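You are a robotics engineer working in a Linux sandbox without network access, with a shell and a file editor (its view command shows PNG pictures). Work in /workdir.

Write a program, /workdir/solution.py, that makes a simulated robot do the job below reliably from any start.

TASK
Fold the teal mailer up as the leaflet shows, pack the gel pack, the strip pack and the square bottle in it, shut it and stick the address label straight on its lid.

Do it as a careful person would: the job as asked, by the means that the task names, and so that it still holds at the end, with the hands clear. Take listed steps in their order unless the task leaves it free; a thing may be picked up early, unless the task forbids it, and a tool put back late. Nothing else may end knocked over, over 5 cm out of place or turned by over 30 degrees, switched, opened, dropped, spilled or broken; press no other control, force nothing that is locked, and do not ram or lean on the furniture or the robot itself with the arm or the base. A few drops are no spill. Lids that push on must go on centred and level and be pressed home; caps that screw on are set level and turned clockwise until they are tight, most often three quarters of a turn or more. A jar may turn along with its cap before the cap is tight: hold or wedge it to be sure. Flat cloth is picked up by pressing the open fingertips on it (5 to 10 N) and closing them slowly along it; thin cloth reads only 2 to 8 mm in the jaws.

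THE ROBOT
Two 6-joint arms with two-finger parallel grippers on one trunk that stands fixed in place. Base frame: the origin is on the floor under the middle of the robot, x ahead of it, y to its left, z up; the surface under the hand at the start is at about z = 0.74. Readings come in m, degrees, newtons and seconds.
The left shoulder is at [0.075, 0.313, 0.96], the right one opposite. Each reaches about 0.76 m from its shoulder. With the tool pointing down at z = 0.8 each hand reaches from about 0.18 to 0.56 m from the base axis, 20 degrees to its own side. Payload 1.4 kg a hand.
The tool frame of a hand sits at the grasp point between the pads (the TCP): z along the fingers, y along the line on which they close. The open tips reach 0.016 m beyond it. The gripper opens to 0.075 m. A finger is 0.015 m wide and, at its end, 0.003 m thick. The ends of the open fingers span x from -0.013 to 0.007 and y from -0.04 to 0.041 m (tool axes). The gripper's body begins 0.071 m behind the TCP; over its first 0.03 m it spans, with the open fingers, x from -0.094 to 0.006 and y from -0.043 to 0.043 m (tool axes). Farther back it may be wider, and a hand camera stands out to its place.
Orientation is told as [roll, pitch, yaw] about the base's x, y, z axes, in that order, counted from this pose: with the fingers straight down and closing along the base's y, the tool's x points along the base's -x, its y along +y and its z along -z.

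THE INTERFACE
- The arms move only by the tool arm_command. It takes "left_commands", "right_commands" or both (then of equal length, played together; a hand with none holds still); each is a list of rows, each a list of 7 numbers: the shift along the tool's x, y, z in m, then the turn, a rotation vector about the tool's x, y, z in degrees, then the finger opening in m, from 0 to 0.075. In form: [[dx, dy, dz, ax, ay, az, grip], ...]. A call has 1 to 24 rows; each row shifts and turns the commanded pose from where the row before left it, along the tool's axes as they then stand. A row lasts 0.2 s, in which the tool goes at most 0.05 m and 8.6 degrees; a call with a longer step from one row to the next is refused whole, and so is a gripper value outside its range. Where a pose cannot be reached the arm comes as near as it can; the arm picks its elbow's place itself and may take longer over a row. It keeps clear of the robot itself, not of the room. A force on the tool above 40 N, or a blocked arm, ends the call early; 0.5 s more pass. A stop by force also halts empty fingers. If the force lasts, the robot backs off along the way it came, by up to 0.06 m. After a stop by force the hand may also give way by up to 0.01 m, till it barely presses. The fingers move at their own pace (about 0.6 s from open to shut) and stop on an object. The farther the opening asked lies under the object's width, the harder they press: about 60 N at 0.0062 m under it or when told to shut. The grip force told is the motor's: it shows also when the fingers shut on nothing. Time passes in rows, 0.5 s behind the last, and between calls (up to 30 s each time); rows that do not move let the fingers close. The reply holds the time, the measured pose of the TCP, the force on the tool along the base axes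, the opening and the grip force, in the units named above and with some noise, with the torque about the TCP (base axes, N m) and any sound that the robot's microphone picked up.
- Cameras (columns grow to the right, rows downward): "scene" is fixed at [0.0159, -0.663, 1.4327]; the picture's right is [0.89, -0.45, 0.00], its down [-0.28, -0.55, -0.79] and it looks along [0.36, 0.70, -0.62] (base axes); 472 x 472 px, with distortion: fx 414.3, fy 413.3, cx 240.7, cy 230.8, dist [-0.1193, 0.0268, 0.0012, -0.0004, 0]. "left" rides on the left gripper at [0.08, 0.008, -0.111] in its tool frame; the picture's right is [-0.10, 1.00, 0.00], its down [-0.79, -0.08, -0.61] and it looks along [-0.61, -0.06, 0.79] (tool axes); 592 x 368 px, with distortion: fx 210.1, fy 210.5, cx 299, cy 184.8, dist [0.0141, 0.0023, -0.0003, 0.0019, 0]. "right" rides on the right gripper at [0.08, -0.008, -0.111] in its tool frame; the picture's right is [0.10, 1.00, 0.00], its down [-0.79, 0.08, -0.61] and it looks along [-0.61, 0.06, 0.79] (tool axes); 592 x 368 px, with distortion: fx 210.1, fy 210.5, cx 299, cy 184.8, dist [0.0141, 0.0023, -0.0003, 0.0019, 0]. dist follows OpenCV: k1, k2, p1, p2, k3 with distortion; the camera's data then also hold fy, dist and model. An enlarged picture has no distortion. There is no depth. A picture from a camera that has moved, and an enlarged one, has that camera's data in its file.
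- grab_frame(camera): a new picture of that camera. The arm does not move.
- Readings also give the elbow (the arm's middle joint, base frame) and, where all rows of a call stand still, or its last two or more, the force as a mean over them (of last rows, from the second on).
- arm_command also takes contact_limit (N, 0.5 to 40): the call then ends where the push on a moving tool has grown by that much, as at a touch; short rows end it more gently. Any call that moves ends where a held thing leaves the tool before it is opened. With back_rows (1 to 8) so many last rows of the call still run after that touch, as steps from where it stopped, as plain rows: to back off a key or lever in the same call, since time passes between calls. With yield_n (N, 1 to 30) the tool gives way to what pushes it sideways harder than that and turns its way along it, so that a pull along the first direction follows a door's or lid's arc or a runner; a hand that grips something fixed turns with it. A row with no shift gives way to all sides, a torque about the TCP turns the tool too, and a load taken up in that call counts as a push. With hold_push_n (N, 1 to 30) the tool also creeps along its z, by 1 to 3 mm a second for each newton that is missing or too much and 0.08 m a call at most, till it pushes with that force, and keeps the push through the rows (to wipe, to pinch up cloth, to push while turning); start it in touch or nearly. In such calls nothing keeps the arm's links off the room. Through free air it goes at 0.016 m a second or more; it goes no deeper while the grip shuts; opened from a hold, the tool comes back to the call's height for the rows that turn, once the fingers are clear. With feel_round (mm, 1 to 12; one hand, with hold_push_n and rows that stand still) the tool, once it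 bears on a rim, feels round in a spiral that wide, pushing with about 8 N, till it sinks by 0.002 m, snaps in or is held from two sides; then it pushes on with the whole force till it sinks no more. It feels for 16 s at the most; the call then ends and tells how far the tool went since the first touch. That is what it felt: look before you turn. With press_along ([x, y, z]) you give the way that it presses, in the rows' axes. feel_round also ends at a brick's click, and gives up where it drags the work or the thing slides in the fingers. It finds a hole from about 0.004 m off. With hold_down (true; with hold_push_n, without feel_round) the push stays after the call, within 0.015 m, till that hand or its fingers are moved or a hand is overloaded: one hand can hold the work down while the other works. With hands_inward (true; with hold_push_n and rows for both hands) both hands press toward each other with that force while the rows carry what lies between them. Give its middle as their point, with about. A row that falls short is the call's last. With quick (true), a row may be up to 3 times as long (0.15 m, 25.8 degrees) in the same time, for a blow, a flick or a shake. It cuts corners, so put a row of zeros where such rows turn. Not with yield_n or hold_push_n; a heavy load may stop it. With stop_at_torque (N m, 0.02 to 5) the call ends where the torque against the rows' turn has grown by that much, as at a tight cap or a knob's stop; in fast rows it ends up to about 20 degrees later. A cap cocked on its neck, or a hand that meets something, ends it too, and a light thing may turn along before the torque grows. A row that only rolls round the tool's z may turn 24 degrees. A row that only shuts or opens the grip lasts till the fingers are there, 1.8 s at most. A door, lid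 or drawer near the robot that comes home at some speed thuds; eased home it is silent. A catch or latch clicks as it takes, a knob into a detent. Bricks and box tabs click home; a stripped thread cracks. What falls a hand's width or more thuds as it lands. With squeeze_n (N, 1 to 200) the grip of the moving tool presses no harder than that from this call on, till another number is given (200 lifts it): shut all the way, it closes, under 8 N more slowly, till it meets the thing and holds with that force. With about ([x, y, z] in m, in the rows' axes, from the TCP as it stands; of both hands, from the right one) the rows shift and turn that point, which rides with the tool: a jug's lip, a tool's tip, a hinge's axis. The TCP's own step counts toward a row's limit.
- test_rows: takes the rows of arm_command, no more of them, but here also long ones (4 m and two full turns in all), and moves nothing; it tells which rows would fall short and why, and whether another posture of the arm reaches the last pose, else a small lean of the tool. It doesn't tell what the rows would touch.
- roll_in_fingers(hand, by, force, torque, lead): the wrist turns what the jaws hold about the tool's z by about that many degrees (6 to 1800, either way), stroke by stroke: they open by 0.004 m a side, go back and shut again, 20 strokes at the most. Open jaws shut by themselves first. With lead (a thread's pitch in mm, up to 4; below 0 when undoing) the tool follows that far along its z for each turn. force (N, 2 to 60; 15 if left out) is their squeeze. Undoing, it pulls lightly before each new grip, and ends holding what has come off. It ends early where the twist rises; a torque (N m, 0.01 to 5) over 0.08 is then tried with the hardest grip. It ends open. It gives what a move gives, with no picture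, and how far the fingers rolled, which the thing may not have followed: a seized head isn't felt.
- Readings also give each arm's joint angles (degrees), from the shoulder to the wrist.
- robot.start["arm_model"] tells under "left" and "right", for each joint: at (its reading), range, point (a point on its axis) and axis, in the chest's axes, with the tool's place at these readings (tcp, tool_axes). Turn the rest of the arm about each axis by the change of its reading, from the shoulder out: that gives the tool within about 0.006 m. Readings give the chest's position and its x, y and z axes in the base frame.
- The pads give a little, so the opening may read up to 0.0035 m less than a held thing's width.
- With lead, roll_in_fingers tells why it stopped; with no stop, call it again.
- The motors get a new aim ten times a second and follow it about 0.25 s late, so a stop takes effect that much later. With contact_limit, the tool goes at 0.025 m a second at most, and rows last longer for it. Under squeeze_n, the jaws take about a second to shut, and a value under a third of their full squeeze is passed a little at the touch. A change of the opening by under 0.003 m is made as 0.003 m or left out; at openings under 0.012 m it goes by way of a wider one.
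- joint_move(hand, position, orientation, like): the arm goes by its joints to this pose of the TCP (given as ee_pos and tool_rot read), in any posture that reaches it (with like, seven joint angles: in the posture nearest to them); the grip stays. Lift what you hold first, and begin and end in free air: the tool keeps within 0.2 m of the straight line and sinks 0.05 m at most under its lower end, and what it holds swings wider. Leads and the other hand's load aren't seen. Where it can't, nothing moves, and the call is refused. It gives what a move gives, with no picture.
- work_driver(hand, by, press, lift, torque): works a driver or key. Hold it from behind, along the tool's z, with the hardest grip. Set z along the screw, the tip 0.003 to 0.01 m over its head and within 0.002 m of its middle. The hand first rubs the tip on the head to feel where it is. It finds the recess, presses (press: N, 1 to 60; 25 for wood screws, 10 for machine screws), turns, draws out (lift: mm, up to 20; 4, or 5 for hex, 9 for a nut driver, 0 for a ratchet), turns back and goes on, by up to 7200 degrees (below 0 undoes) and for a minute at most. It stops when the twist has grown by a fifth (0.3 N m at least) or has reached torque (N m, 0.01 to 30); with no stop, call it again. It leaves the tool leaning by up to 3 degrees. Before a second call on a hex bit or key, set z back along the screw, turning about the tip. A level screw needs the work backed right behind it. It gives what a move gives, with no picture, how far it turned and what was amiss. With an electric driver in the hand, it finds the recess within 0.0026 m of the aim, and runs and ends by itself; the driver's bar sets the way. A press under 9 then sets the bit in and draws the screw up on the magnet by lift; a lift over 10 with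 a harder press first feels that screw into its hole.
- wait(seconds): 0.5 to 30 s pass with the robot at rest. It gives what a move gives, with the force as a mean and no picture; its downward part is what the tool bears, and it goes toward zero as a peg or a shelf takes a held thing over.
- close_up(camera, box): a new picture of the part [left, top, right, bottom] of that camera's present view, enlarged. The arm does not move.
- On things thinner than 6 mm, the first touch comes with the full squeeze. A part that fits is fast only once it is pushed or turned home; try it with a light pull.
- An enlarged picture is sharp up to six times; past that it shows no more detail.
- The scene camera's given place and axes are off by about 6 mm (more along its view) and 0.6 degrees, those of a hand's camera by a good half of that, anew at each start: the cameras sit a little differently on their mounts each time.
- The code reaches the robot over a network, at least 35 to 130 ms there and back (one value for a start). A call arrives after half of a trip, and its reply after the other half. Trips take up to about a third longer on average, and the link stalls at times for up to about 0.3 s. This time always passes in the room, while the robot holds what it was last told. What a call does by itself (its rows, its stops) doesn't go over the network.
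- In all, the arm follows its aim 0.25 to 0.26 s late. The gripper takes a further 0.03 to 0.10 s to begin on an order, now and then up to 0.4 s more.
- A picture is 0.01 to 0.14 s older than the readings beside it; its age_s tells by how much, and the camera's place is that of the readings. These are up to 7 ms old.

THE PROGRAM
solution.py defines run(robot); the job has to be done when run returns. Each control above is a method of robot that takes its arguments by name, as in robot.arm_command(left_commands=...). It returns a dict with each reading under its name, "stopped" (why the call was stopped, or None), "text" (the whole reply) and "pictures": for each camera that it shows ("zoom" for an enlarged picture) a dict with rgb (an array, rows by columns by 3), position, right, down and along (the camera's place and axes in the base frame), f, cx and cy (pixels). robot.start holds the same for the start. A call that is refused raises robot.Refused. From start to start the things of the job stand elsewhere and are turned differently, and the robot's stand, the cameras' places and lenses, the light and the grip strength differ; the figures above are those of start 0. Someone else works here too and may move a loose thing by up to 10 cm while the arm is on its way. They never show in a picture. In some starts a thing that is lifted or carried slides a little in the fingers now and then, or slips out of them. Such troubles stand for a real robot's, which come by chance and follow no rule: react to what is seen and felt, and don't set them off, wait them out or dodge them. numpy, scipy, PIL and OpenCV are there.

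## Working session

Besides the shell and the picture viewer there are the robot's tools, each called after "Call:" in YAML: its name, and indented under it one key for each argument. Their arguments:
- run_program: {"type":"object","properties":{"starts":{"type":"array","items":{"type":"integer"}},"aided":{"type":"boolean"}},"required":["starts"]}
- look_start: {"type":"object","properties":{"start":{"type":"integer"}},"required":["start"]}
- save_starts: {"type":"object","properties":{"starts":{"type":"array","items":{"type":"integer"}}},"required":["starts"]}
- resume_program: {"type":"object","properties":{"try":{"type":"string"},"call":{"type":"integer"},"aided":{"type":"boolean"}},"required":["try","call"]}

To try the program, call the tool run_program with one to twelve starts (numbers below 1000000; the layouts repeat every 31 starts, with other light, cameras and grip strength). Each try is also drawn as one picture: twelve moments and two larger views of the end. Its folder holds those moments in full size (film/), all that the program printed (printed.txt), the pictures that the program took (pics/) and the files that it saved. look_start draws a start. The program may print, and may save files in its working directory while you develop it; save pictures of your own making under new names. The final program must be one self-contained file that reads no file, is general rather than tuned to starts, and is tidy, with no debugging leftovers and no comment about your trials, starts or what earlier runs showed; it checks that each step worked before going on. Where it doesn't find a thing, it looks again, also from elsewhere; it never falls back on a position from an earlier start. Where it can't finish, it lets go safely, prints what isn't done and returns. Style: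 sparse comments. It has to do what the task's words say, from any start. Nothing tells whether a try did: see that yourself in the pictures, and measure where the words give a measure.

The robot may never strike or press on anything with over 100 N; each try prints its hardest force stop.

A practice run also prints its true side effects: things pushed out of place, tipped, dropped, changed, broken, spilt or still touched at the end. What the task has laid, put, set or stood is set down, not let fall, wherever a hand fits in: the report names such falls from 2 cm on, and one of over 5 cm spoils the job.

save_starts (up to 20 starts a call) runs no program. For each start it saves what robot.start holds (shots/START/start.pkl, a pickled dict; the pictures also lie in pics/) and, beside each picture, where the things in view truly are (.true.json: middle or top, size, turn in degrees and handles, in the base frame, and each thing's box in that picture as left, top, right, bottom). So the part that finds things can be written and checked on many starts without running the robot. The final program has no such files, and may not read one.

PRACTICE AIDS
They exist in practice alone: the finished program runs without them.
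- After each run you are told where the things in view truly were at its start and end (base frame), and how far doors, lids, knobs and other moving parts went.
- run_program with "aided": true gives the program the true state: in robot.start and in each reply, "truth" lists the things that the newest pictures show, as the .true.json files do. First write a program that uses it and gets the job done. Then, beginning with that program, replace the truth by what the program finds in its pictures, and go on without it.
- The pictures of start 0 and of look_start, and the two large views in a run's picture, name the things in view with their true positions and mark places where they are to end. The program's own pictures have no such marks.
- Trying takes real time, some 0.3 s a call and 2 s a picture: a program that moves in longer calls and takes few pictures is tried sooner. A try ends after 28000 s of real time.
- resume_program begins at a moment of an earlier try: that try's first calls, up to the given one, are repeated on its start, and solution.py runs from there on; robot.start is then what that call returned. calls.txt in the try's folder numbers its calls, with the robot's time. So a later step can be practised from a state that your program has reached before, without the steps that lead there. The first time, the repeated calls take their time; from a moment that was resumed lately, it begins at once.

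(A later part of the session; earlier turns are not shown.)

```bash
cd /workdir; ls; wc -l src/*.py dev/*; cat exp/e50.py
```

```text
dev
exp
pics
runs
s000_before.jpg
s000_done.jpg
s000_hover.jpg
s000_laid.jpg
s000_open.jpg
s000_out.jpg
s000_peel.jpg
s000_touch.jpg
shots
solution.py
src
start0
    92 src/a_geom.py
   207 src/b_arm.py
    75 src/c_model.py
   122 src/c_room.py
   294 src/d_sight.py
   123 src/d_things.py
   215 src/e_job.py
   479 src/f_fold.py
   158 src/g_lid.py
   163 src/h_pack.py
    85 src/j_label.py
     7 dev/build.py
   534 dev/calib.pkl
    68 dev/calib.py
    36 dev/calib2.py
   130 dev/devtools.py
    53 dev/dry.py
    16 dev/dryall.sh
     6 dev/ed.py
    20 dev/geom.py
   592 dev/layouts.pkl
    23 dev/lib.py
     4 dev/logs.sh
    13 dev/mont.py
   127 dev/old_f_fold.py
   155 dev/old_sweep.py
    16 dev/rect.py
     4 dev/show.sh
    13 dev/summ.py
    20 dev/sysid.py
    16 dev/sysid2.py
    24 dev/sysid3.py
    27 dev/t.py
    24 dev/tips.py
    11 dev/top.py
    21 dev/trunk.py
  3973 total
def experiment(job):
    job.survey()
    save(job, 'cal')
    sets = [(25, 11, 6, 0.9), (25, 9, 6, 0.9), (25, 11, 3, 0.9), (25, 11, 6, 0.75), (25, 13, 6, 0.9)]
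    for k in range(5):
        job.PRY = sets[0] if job.sight.folds['front'] > 4 else sets[k]
        job.pry_front()
        if job.sight.folds['front'] > 17: break
```

```bash
cd /workdir; cat src/f_fold.py
```

```text
# ---------------------------------------------------------------- folding

def family(name):
    """A panel and all that hangs on it."""
    return [name] + [n for child in CREASES if PANELS[child][0] == name for n in family(child)]


def side_parts(s):
    return family(('outer', s)) + [('front ear', s), ('back ear', s)]


class Pinch:
    """Where the fingertips hold a panel: this far along its crease and from it, slanting toward the crease's end."""

    def __init__(self, name, flip, along, radius, slant):
        _, at, out, _ = PANELS[name]
        side = abs(np.cross(out, Z))
        z = -out * cos(slant) - side * sin(slant)
        self.name, self.flip, self.along, self.radius, self.slant = name, flip, along, radius, slant
        double = name[0] == 'outer'
        self.local = pose(at + side * along + out * radius + double * 3.3 * Z, np.c_[np.cross(flip * Z, z), flip * Z, z])
        self.touch = side_parts(name[1]) if double else family(name)

    def aim(self, place, folds, grip=0, press=0, back=0):
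        T = backed(place @ frames(folds)[self.name] @ self.local, back)
        return Aim(T, grip, -Z * press, {**folds, 'place': place}, () if grip else self.touch)

    def seen(self, sight, T):
        """The pinch that a hand at T really has."""
        parent, at, out, _ = PANELS[self.name]
        side = abs(np.cross(out, Z))
        T = inv(sight.place @ frames(sight.folds)[parent]) @ T
        p = T[:3, 3] - at
        return Pinch(self.name, self.flip, p @ side, np.hypot(p @ out, p[2]), -np.degrees(np.arcsin(T[:3, 2] @ side)))


def tipped(place, angle):
    """The mailer tipped up about its front crease."""
    return place @ about(vec(0, -54, 0), X * angle)


class Folder(Mover):
    PRY = 25, 11, 6, 0.9

    def arm_at(self, s):
        return self.right if s > 0 else self.left

    def look(self, *arms, moved=0):
        if moved:
            self.sight.expect_place(self.sight.place, moved)
        shots = [self.sight.zoom('scene', np.vstack(list(self.card({}).values())), 8 + moved / 2)]
        shots += [self.sight.shoot(arm.name) for arm in arms]
        share = self.sight.fit(shots, [r for r in (30, 24, 18) if r < 2 * moved] + [14, 10, 6, 4, 3])
        log('look', share, err(self))
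        return share

    def let_go(self, arm, width=36, back=45):
        self.go(arm, Aim(arm.goal, arm.grip), Aim(arm.goal, width), rest=2)
        self.go(arm, backed(arm.goal, back))

    def follow(self, arm, aim_at, stops, effort, most):
        """Goes through the stops against a crease, each time with as much more effort as the last step lacked.

        The aims' pushes are those for each newton of effort along the way.
        """
        for stop in stops:
            aim = aim_at(stop)
            ahead = unit((aim.T - aim_at(stop - 1).T)[:3, 3])
            aim.push *= effort
            self.go(arm, aim, speed=90)
            lag = (arm.goal - arm.at)[:3, 3] @ ahead
            effort = float(np.clip(effort + 0.9 * arm.stiffness(ahead) * lag, 0.5, most))
            if stop == stops[-1]: log('follow', stop, lag, effort, state(self, arm))
        return effort

    def steer(self, arm, aim_at, stops, effort, most):
        """Goes through the stops against a crease, with as much push as it takes to get to each.

        The aims' pushes give the way in which the effort is expected.
        """
        aside = np.zeros(3)
        for stop in stops:
            for attempt in range(7):
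                aim = aim_at(stop)
                ahead = unit(aim.push)
                aim.push = ahead * effort + aside
                self.go(arm, aim, speed=70)
                lag = (aim_at(stop).T - arm.at)[:3, 3]
                more, behind = 0.8 * arm.push_for(lag), lag @ ahead
                effort = float(np.clip(effort + more @ ahead + 0.3 * attempt * (behind > 3), 0, most))
                aside += more - ahead * (more @ ahead)
                aside *= min(1, most / 2 / (np.linalg.norm(aside) + 1e-9))
                if behind < 3.5 and np.linalg.norm(lag - behind * ahead) < 4:
                    break
            log('steer', stop, attempt, self.sight.place[:3, :3].T @ lag, effort, self.sight.place[:3, :3].T @ aside)
            if behind > 7:
                raise Failure('a crease does not give')
            aside /= 2
        return effort

    def pry_pose(self, flip, x, pitch, roll, shift=0, rise=0):
        """Open fingers, one tip at the front wall's edge and one on the floor; a roll below 0 lifts the second."""
        R = turn(X * -roll) @ turn(Y * pitch) @ turn(Z * 90 * (1 - flip)) @ DOWN
        across = turn(X * -roll) @ Y * 37.5
        edge = vec(x, shift - 111.3, rise)
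        return self.sight.place @ pose(edge + (across if roll < -2.3 else vec(0, 75, 3) - across), R)

    def pry_front(self):
        """Catches the front wall's edge with one fingertip and levers it up about the other, which holds the floor down."""
        def prying(side, flip, half, x, pitch, roll):
            return [{self.arm_at(side): Aim(self.pry_pose(flip, half * x, pitch, *where), 75, -Z * press, touch=family('front'))}
                    for where, press in (((-8, -10, 35), 0), ((0,), 20), ((roll,), 20))]

        side, flip, half, x, pitch, most = self.plan(prying, (45, 0, 28), (22, 22, 8), SIGNS[3])
        arm = self.arm_at(side)

        def at(*where):
            return self.pry_pose(flip, half * x, pitch, *where)

        N, S, D, share = self.PRY

        def pressing(roll, grip, drive, share=share):
            T = about(apply(level, Y * flip * 37.5), self.way(-X) * (roll + 2.3)) @ level
            return Aim(T, grip, self.way((0, drive, -N)), twist=np.cross(T[:3, 1] * flip * 39, -Z * N * share))

        self.travel(arm, Aim(at(-8, -10, 35), 75), rest=1)
        self.look(arm, moved=6)
        self.go(arm, at(-8, -10, 10), Aim(at(-8, -10), 75, -Z * 2), Aim(at(-8, 7), 75, self.way((0, 1, -2))), speed=30, rest=1)
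        cramped = 245 - apply(self.sight.place, Y * -111)[0]
        if cramped > 15:
            self.go(arm, Aim(at(-8, cramped + 10), 75, self.way((0, 1, -2))), at(-8, cramped, 40), speed=40)
            self.sight.expect_place(self.sight.place @ pose(Y * (cramped + 8)), 1)
            return self.look(arm, moved=16)
        shift = (arm.at - at(-8))[:3, 3] @ self.way(Y)
        self.go(arm, Aim(at(-2.3, shift), 75, self.way((0, 1.5, -16))), speed=30, rest=2)
        level = arm.at
        log('level', self.PRY, shift, wrench(self, arm))
        self.go(arm, pressing(-2.3, 75, D), rest=1)
        log('loaded', wrench(self, arm))
        self.go(arm, pressing(-2.3, 0, D), rest=3, squeeze_n=S)
        log('squeezed', wrench(self, arm), SPY.last[arm.name + '_gripper_force'])
        reached = 0
        for roll in (3, 8, 14, 20, most):
            if self.go(arm, pressing(roll, 0, D, 1), spin=20)['stopped'] or arm.width < 52:
                break
            reached = roll
            self.sight.shoot(arm.name)
            log('pry', roll, arm.width, ang('front'))
        self.go(arm, Aim(pressing(reached, 0, 0).T, 75, -Z * 14), rest=3, squeeze_n=200)
        self.go(arm, pressing(reached, 0, 0).T, at(0, -5, 45))
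        front = self.sight.folds['front']
        self.sight.expect('front', max(front, 0.6 * (front + 1.35 * reached - 12)), 5)
        self.sight.expect_place(self.sight.place @ pose(Y * shift), 1)
        self.look(arm, moved=8)

    def front_aims(self, flip, along, slant):
        """Steep open fingers come down before the raised front wall, move on till its edge touches them, and shut."""
        place, front = self.sight.place, self.sight.folds['front']
        steep = max(front, min(front + 35, 65))
        depth = min(27, (57.3 * sin(front) - 5 * cos(steep) - 6 * abs(sin(slant))) / sin(steep))
        pinch = Pinch('front', flip, along, 57.3 - depth, slant)
        shut = shifted(pinch.aim(place, {'front': steep}).T,
                       57.3 * self.way((0, cos(steep) - cos(front), sin(front) - sin(steep))))
        wide = shifted(shut, 17 * self.way((0, sin(steep), cos(steep))))
        before = shifted(wide, self.way(-Y) * 12)
        return pinch, steep, [Aim(T, grip, touch=family('front')) for T, grip in (
            (backed(before, 45), 38), (before, 38), (shifted(wide, self.way(Y) * 3), 38), (shut, 0))]

    def take_front(self, arm, *stance):
        pinch, steep, aims = self.front_aims(*stance)
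        self.travel(arm, aims[0])
        self.go(arm, *aims[1:], speed=50, rest=3)
        self.go(arm, pinch.aim(self.sight.place, {'front': steep}, press=6), speed=50, rest=2)
        log('front taken', steep, pinch.radius, arm.width)
        if not 1 < arm.width < 4.5:
            self.let_go(arm)
            return None
        return pinch, steep

    def carrying(self, pinch, there, angles, press, count):
        """Aims that slide the mailer to a place while the front wall's fold goes from one angle to another."""
        return [pinch.aim(blend(self.sight.place, there, t), {'front': np.interp(t, (0, 1), angles)}, press=press)
                for t in np.linspace(0, 1, count)]

    def cranking(self, flip, along, slant, *there):
        pinch = Pinch('front', flip, along, 33, slant)
        aims = [pinch.aim(flat(*there), {'front': front}, press=press) for front, press in ((60, 0), (100, 8), (156, 16))]
        aims[-1].T = shifted(aims[-1].T, Z * 12)
        return [{self.left: aim} for aim in aims]

    def bring_front(self, goal):
        """Takes the front wall with either hand, bends it up and slides the mailer toward this place."""
        def bringing(side, flip, half, along, slant, *there):
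            pinch, steep, aims = self.front_aims(flip, half * along, slant)
            aims = aims[:3:2] + self.carrying(pinch, flat(*there), (steep, 90), 7, 4) + [pinch.aim(flat(*there), {'front': 62})]
            return [{self.arm_at(side): aim} for aim in aims]

        side, flip, half, along, slant, *there = self.plan(bringing, (42, 0, *goal), (20, 25, 60, 120, 70), SIGNS[3])
        arm, there = self.arm_at(side), flat(*there)
        taken = self.take_front(arm, flip, half * along, slant)
        if taken:
            pinch, steep = taken
            self.go(arm, *self.carrying(pinch, there, (steep, 90), 7, 9), speed=100, rest=1)
            self.go(arm, *[pinch.aim(there, {'front': a}, press=4) for a in (75, 62)])
            self.let_go(arm)
            self.sight.expect_place(there, 6)
            self.sight.expect('front', 50, 8)
        self.park(arm)
        self.look(self.left, self.right, moved=14)

    def crank_front(self):
        """Folds the front wall so far over that it springs back to upright."""
        arm = self.left

        def cranking(flip, along, slant, *there):
            return [{arm: aim} for aim in self.front_aims(flip, along, slant)[2][:3:2]] + self.cranking(flip, along, slant, *there)

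        start = self.sight.place
        flip, along, slant, *there = self.plan(cranking, (-38, -8, *start[:2, 3], bearing(start[:, 0])), (18, 15, 50, 60, 25),
                                               SIGNS[1])
        taken, there = self.take_front(arm, flip, along, slant), flat(*there)
        if taken:
            pinch, steep = taken
            self.go(arm, *self.carrying(pinch, there, (steep, 70), 3, 4), rest=1)
            self.sight.expect_place(there, 6)
            self.go(arm, *[pinch.aim(there, {'front': a}, press=8 + max(0, a - 110) / 5) for a in np.linspace(80, 156, 9)], rest=1)
            snap(self, 'over', arm=arm)
            self.robot.wait(seconds=30)
            self.go(arm, *[pinch.aim(there, {'front': a}, press=(a - 80) / 6) for a in range(145, 84, -10)])
            self.let_go(arm)
            self.sight.expect('front', 85, 8)
        self.park(arm)
        self.look(self.left, self.right, moved=8)

    def fold_front(self):
        goal = self.plan(self.cranking, (-38, -8, max(self.edge + 80, 400), -40, -45), (18, 15, 80, 100, 35), SIGNS[1])[3:]
        for _ in range(12):
            place, front = self.sight.place, self.sight.folds['front']
            if front > 75:
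                return
            if front < 16:
                self.pry_front()
            elif front < 38 or np.linalg.norm(place[:2, 3] - goal[:2]) > 50 or abs(wrap(bearing(place[:, 0]) - goal[2])) > 20:
                self.bring_front(goal)
            else:
                self.crank_front()
        raise Failure('the front wall does not stay up')

    def fold_back(self):
        """One hand lifts the mailer by its front wall; the other takes the lid and folds the back wall with it."""
        left, right, start, front = self.left, self.right, self.sight.place, self.sight.folds['front']

        def stages(flip, along, slant, lid_slant, *there):
            wall, lid, place = Pinch('front', flip, along, 30, slant), Pinch('lid', -1, -72, 28, lid_slant), flat(*there)
            raised = tipped(shifted(place, Z * 35), 22)
            return wall, lid, [
                {right: wall.aim(start, {'front': front}, 40)},
                {right: wall.aim(raised, {'front': 52}), left: lid.aim(raised, {'front': 52}, 60)},
                {right: Aim(self.rest_pose(right), 0), left: lid.aim(place, {'back': 132, 'lid': -6}, press=10)},
                {left: lid.aim(raised, {'front': 52}, 60, back=85)}]

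        def lifting(*values):
            return stages(*values)[2]

        def holding(side, x, y, yaw, lean, toward):
            held = Aim(place @ hand((x, y, 3), side + yaw, lean, toward), 0, -Z * 15)
            return [{right: held, left: lid.aim(place, {'back': back})} for back in (45, 95)]

        values = self.plan(lifting, (45, 10, -62, *start[:2, 3], bearing(start[:, 0])), (30, 25, 12, 50, 60, 25),
                           SIGNS[1])
        (wall, lid, scenes), place = stages(*values), flat(*values[-3:])
        held = holding(*self.plan(holding, (40, 10, 0, 28, 90), (30, 15, 30, 8, 40), ((0,), (180,))))[0][right]
        raised = shifted(place, Z * 35)
        self.travel(right, wall.aim(start, {'front': front}, 40, back=50), scenes[0][right])
        self.go(right, wall.aim(start, {'front': front}), rest=3)
        self.go(right, wall.aim(shifted(start, Z * 15), {'front': 55}), wall.aim(raised, {'front': 45}),
                wall.aim(raised, {'front': 30}), rest=4, speed=100)
        self.sight.expect_place(place, 5)
        shots = [self.sight.zoom('scene', np.vstack(list(self.card(scenes[1][left].folds).values())), 30),
                 self.sight.shoot('left')]
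        tilt = max(range(0, 46, 2), key=lambda t: sum(shot.overlap(tipped(raised, t), {'front': 30 + t}) for shot in shots))
        taking = lid.aim(tipped(raised, tilt), {}, 60)
        self.things['shown'] = np.vstack(list(self.card(taking.folds).values()))
        self.travel(left, Aim(backed(taking.T, 85), 60))
        del self.things['shown']
        self.go(left, taking, Aim(taking.T, 0), rest=3, speed=100)
        self.body.move({right: [wall.aim(tipped(place, 16), {'front': front})],
                        left: [lid.aim(tipped(place, 16), {})]}, speed=80, rest=1)
        self.let_go(right)
        self.travel(right, Aim(backed(held.T, 60), 0))
        snap(self, 'down', ('scene',), arm=left)
        self.body.move({right: [Aim(shifted(held.T, Z * 20), 0), Aim(held.T, 0, -Z * 4), held],
                        left: [lid.aim(tipped(place, 16), {})] + [lid.aim(place, {'back': 40})] * 2}, speed=80)
        snap(self, 'held', ('scene',), arm=left)

        def folding(back, steep=False):
            aim = lid.aim(place, {'back': back, 'lid': min(0, (115 - back) / 3)})
            slope = max(160, back + 20) if steep else back
            aim.push = self.way((0, -sin(slope), cos(slope))) / cos(slope - back)
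            return aim

        effort = self.follow(left, folding, (58, 76, 92), 2, 9)
        self.follow(left, lambda back: folding(back, True), (92,), effort, 9)
        self.sight.expect('back', 90, 5)
        self.go(right, Aim(right.goal, 0), backed(right.goal, 70))
        self.park(right)
        self.follow(left, lambda back: folding(back, True), (108, 122, 134, 134), effort, 11)
        snap(self, 'over', ('scene',), arm=left)
        self.robot.wait(seconds=15)
        self.go(left, *[lid.aim(place, {'back': back}, press=8) for back in range(120, 89, -10)], rest=1)
        self.sight.expect('back', 88, 6)
        self.sight.expect('lid', 0, 5)
        self.look(right, moved=12)
        self.grip = lid.seen(self.sight, left.at)
        log('pinch', self.grip.along, self.grip.radius, self.grip.slant)

    def holding(self, place, press=12, lift=0, back=90):
        """The hand that holds the lid or a finished side wall presses the mailer on the table."""
        folds = {'back': back, 'lid': 0} if self.grip.name == 'lid' else {self.grip.name: 90}
        aim = self.grip.aim(shifted(place, Z * lift), folds)
        aim.push = -press * place[:3, :3] @ (0, cos(back), sin(back))
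        return aim

    def ear_aim(self, place, s, t, angle, lean, yaw, toward, last_yaw, last_toward):
        wall, share = 'back' if t > 0 else 'front', np.clip(angle / 160, 0, 1)
        spoke, ahead = (vec(cos(a), -t * sin(a), 0) for a in (angle, angle + 90))
        leaning = about(vec(0, t * 54, HALF), X * t * (self.sight.folds[wall] - 90))
        p = vec(95, t * 54, 22) + (36 + max(0, -angle) / 4) * spoke - 7 * ahead
        p[1] = apply(leaning, p)[1]
        T = place @ sided(s, hand(p, yaw + share * (last_yaw - yaw), lean, toward + share * (last_toward - toward)))
        name = wall + ' ear', s
        return Aim(T, 0, place[:3, :3] @ (ahead * (s, 1, 1)), {name: max(-28, angle)}, (name, wall) if angle > -40 else ())

    def ear_scenes(self, place, s, t, *stance):
        aims = [self.ear_aim(place, s, t, angle, *stance) for angle in (-52, 30, 100, 155)]
        return [{self.arm_at(s): aim} for aim in [Aim(backed(aims[0].T, 45), 0, folds=aims[0].folds)] + aims]

    def fold_ear(self, s, t):
        arm, place = self.arm_at(s), self.sight.place

        def sweeping(*stance):
            return self.ear_scenes(place, s, t, *stance)

        stance = self.plan(sweeping, self.EAR_STANCES[t], (14, 40, 40, 40, 40))
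        scenes = sweeping(*stance)
        self.travel(arm, scenes[0][arm], Aim(scenes[1][arm].T, 0))
        effort = 1
        self.follow(arm, lambda angle: self.ear_aim(place, s, t, angle, *stance), (-10, 25, 60, 95, 125, 150, 150), effort, 5)
        snap(self, 'ear', (arm.name,), arm=arm)
        self.robot.wait(seconds=5)
        back = [self.ear_aim(place, s, t, angle, *stance).T for angle in (125, 95, 65)]
        self.go(arm, *back, backed(back[-1], 50))
        self.sight.expect(('back ear' if t > 0 else 'front ear', s), 85, 10)
        snap(self, 'ear', (arm.name,), arm=arm)

    def right_front(self, s):
        """Pushes the front wall upright, so that its ear lies low enough for the side wall to close over it."""
        arm, place = self.arm_at(s), self.sight.place

        def pushing(x, yaw, lean, toward):
            return [{arm: Aim(place @ sided(s, hand((x, y, z), yaw, lean, toward)), 0, self.way((0, push, 0)), touch=touch)}
                    for y, z, push, touch in ((-80, 85, 0, ()), (-80, 38, 0, ()), (-57, 38, 2, ('front', ('front ear', s))))]

        above, before, pushed = (scene[arm] for scene in self.plan_scenes(pushing, (70, 0, 15, 130), (20, 40, 15, 50)))
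        self.travel(arm, above, before)
        self.go(arm, pushed, speed=60, rest=3)
        snap(self, 'pushed', (arm.name,), arm=arm)
        self.go(arm, before, above)
        snap(self, 'left', (arm.name,), arm=arm)

    EAR_STANCES = {-1: (28, 0, 160, 0, 150), 1: (38, 0, 180, 0, 145)}

    # The inner fingertip's x and z, the hand's roll and opening, and the folds of the outer wall and the rest.
    ROLL = np.array([(234, 12, 38, 0, 0, 0), (205, 10, 42, 0, 8, 4), (196, 30, 42, 0, 16, 12), (164, 50, 36, 0, 35, 25),
                     (130, 68, 30, 40, 58, 25), (100, 74, 24, 62, 88, 20), (76, 73, 22, 62, 90, 60),
                     (52, 68, 20, 62, 90, 85), (54, 48, 12, 55, 90, 110), (62, 30, 4, 44, 90, 135),
                     (70, 19, 0, 35, 90, 150), (87, 30, 0, 16, 90, 178)], float)

    def side_aim(self, place, s, stage, y, pitch):
        x, z, roll, grip, outer, rest = (np.interp(stage, 10 * np.arange(len(self.ROLL)), c) for c in self.ROLL.T)
        R = turn(Y * roll) @ turn(X * pitch * min(1, stage / 40)) @ turn(Z * 90) @ DOWN
        T = place @ sided(s, pose(vec(x, y, z) + turn(Y * roll) @ X * grip / 2, R))
        push = vec(-s, 0, 0) if stage < 65 else vec(-s / 2, 0, -1) if stage < 75 else -Z
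        return Aim(T, grip, place[:3, :3] @ push, {('outer', s): outer, ('top', s): rest / 2, ('inner', s): rest / 2},
                   side_parts(s))

    def side_scenes(self, place, s, *stance):
        return [{self.arm_at(s): self.side_aim(place, s, stage, *stance)} for stage in (0, 40, 70, 110)]

    def roll_side(self, s):
        arm, holder, place = self.arm_at(s), self.arm_at(-s), self.sight.place

        def rolling(*stance):
            return self.side_scenes(place, s, *stance)

        def aim_at(stage):
            return self.side_aim(place, s, stage, *stance)

        stance = self.plan(rolling, (0, 30), (12, 15))
        self.travel(arm, Aim(shifted(aim_at(0).T, Z * 30), 0), aim_at(0).T)
        self.go(holder, self.holding(place, 0, 55 if self.grip.name == 'lid' else 35), rest=1)
        snap(self, 'lifted', ('scene', arm.name), arm=arm)
        self.go(arm, aim_at(10).T, speed=80)
        self.go(holder, self.holding(place, 0), self.holding(place))
        snap(self, 'under', (arm.name,), arm=arm)
        for first in (20, 30, 30):
            effort = self.follow(arm, aim_at, range(first, 81, 10), 1.5, 8)
            self.follow(arm, aim_at, (90, 100), effort, 3.5)
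            snap(self, 'rolled', (arm.name,), arm=arm)
            if self.latch_side(arm, s, aim_at(100).T, aim_at(110).T, stance[1]):
                return
            self.travel(arm, Aim(shifted(aim_at(20).T, Z * 20), 0))
        raise Failure('a side wall does not click home')

    def latch_side(self, arm, s, low, high, pitch):
        """Squeezes the double wall, rising so that its tabs ride over the floor, and presses them into their slots."""
        clicks = self.body.clicks
        for _ in range(3):
            self.go(arm, Aim(low, 35))
            self.go(arm, Aim(high, 14), speed=14)
            self.go(arm, Aim(high, 0), rest=3)
            snap(self, 'shut', (arm.name,), arm=arm)
            if arm.width < 10.5:
                break
        for name in side_parts(s):
            self.sight.expect(name, 90, 2)
        top = self.sight.place @ sided(s, pose((94.5, 0, 61), turn(X * pitch) @ turn(Z * 90) @ DOWN))
        self.go(arm, Aim(high, 36), rest=2)
        self.go(arm, Aim(shifted(top, Z * 16), 36), Aim(shifted(top, Z * 16), 0), rest=2)
        self.go(arm, Aim(shifted(top, Z * 5), 0), Aim(top, 0, -Z * 1.5), Aim(top, 0, -Z * 3), Aim(top, 0, -Z * 5), speed=25, rest=2)
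        log('clicks', self.body.clicks - clicks)
        self.go(arm, shifted(top, Z * 20))
        snap(self, 'pressed', (arm.name,), arm=arm)
        return self.body.clicks > clicks

    def side_work(self, place, s, pitch, leaning=90):
        holder = self.arm_at(-s)
        return [{**scene, holder: self.holding(place, back=back)} for back, scenes in (
            (90, self.side_scenes(place, s, 0, pitch)[::3]),
            (leaning, self.ear_scenes(place, s, 1, *self.EAR_STANCES[1])[1::3])) for scene in scenes]

    def take_side(self, s):
        """The hand takes its finished side wall, and the other hand lets go."""
        arm, place = self.arm_at(s), self.sight.place

        def taking(along, slant):
            pinch = Pinch(('outer', s), 1, along, 32, slant)
            return [{arm: pinch.aim(place, {('outer', s): 90}, 36, back=back)} for back in (45, 0)]

        along, slant = self.plan(taking, (-5, -25), (15, 20))
        self.travel(arm, *[scene[arm] for scene in taking(along, slant)])
        self.grip = Pinch(('outer', s), 1, along, 32, slant)
        self.go(arm, self.holding(place, 0), self.holding(place, 0), rest=2)
        self.go(arm, self.holding(place))
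        snap(self, 'taken', (arm.name,), arm=arm)
        self.let_go(self.other(arm), 40, 85)
        self.park(self.other(arm))

    def fold_side(self, s):
        arm, holder, start = self.arm_at(s), self.arm_at(-s), self.sight.place
        leaning = 76 if self.grip.name == 'lid' else 90

        def working(pitch, *there):
            return self.side_work(flat(*there), s, pitch, leaning)

        place = flat(*self.plan(working, (30, self.edge + 85, -20 * s, -90 + 15 * s), (15, 50, 140, 25))[1:])
        self.go(holder, *[self.holding(blend(start, place, t), 0, 6) for t in np.linspace(0, 1, 6)], rest=1)
        self.go(holder, self.holding(place, 2), self.holding(place), self.holding(place, back=leaning), rest=1)
        self.sight.expect_place(place, 8)
        self.sight.expect('back', min(leaning, 87), 6)
        self.look(arm, moved=8)
        save(self, f'held{s}')
        for t in (-1, 1):
            self.fold_ear(s, t)
        self.go(holder, self.holding(self.sight.place), rest=1)
        self.sight.expect('back', 90, 4)
        save(self, f'ears{s}')
        self.right_front(s)
        self.roll_side(s)
```

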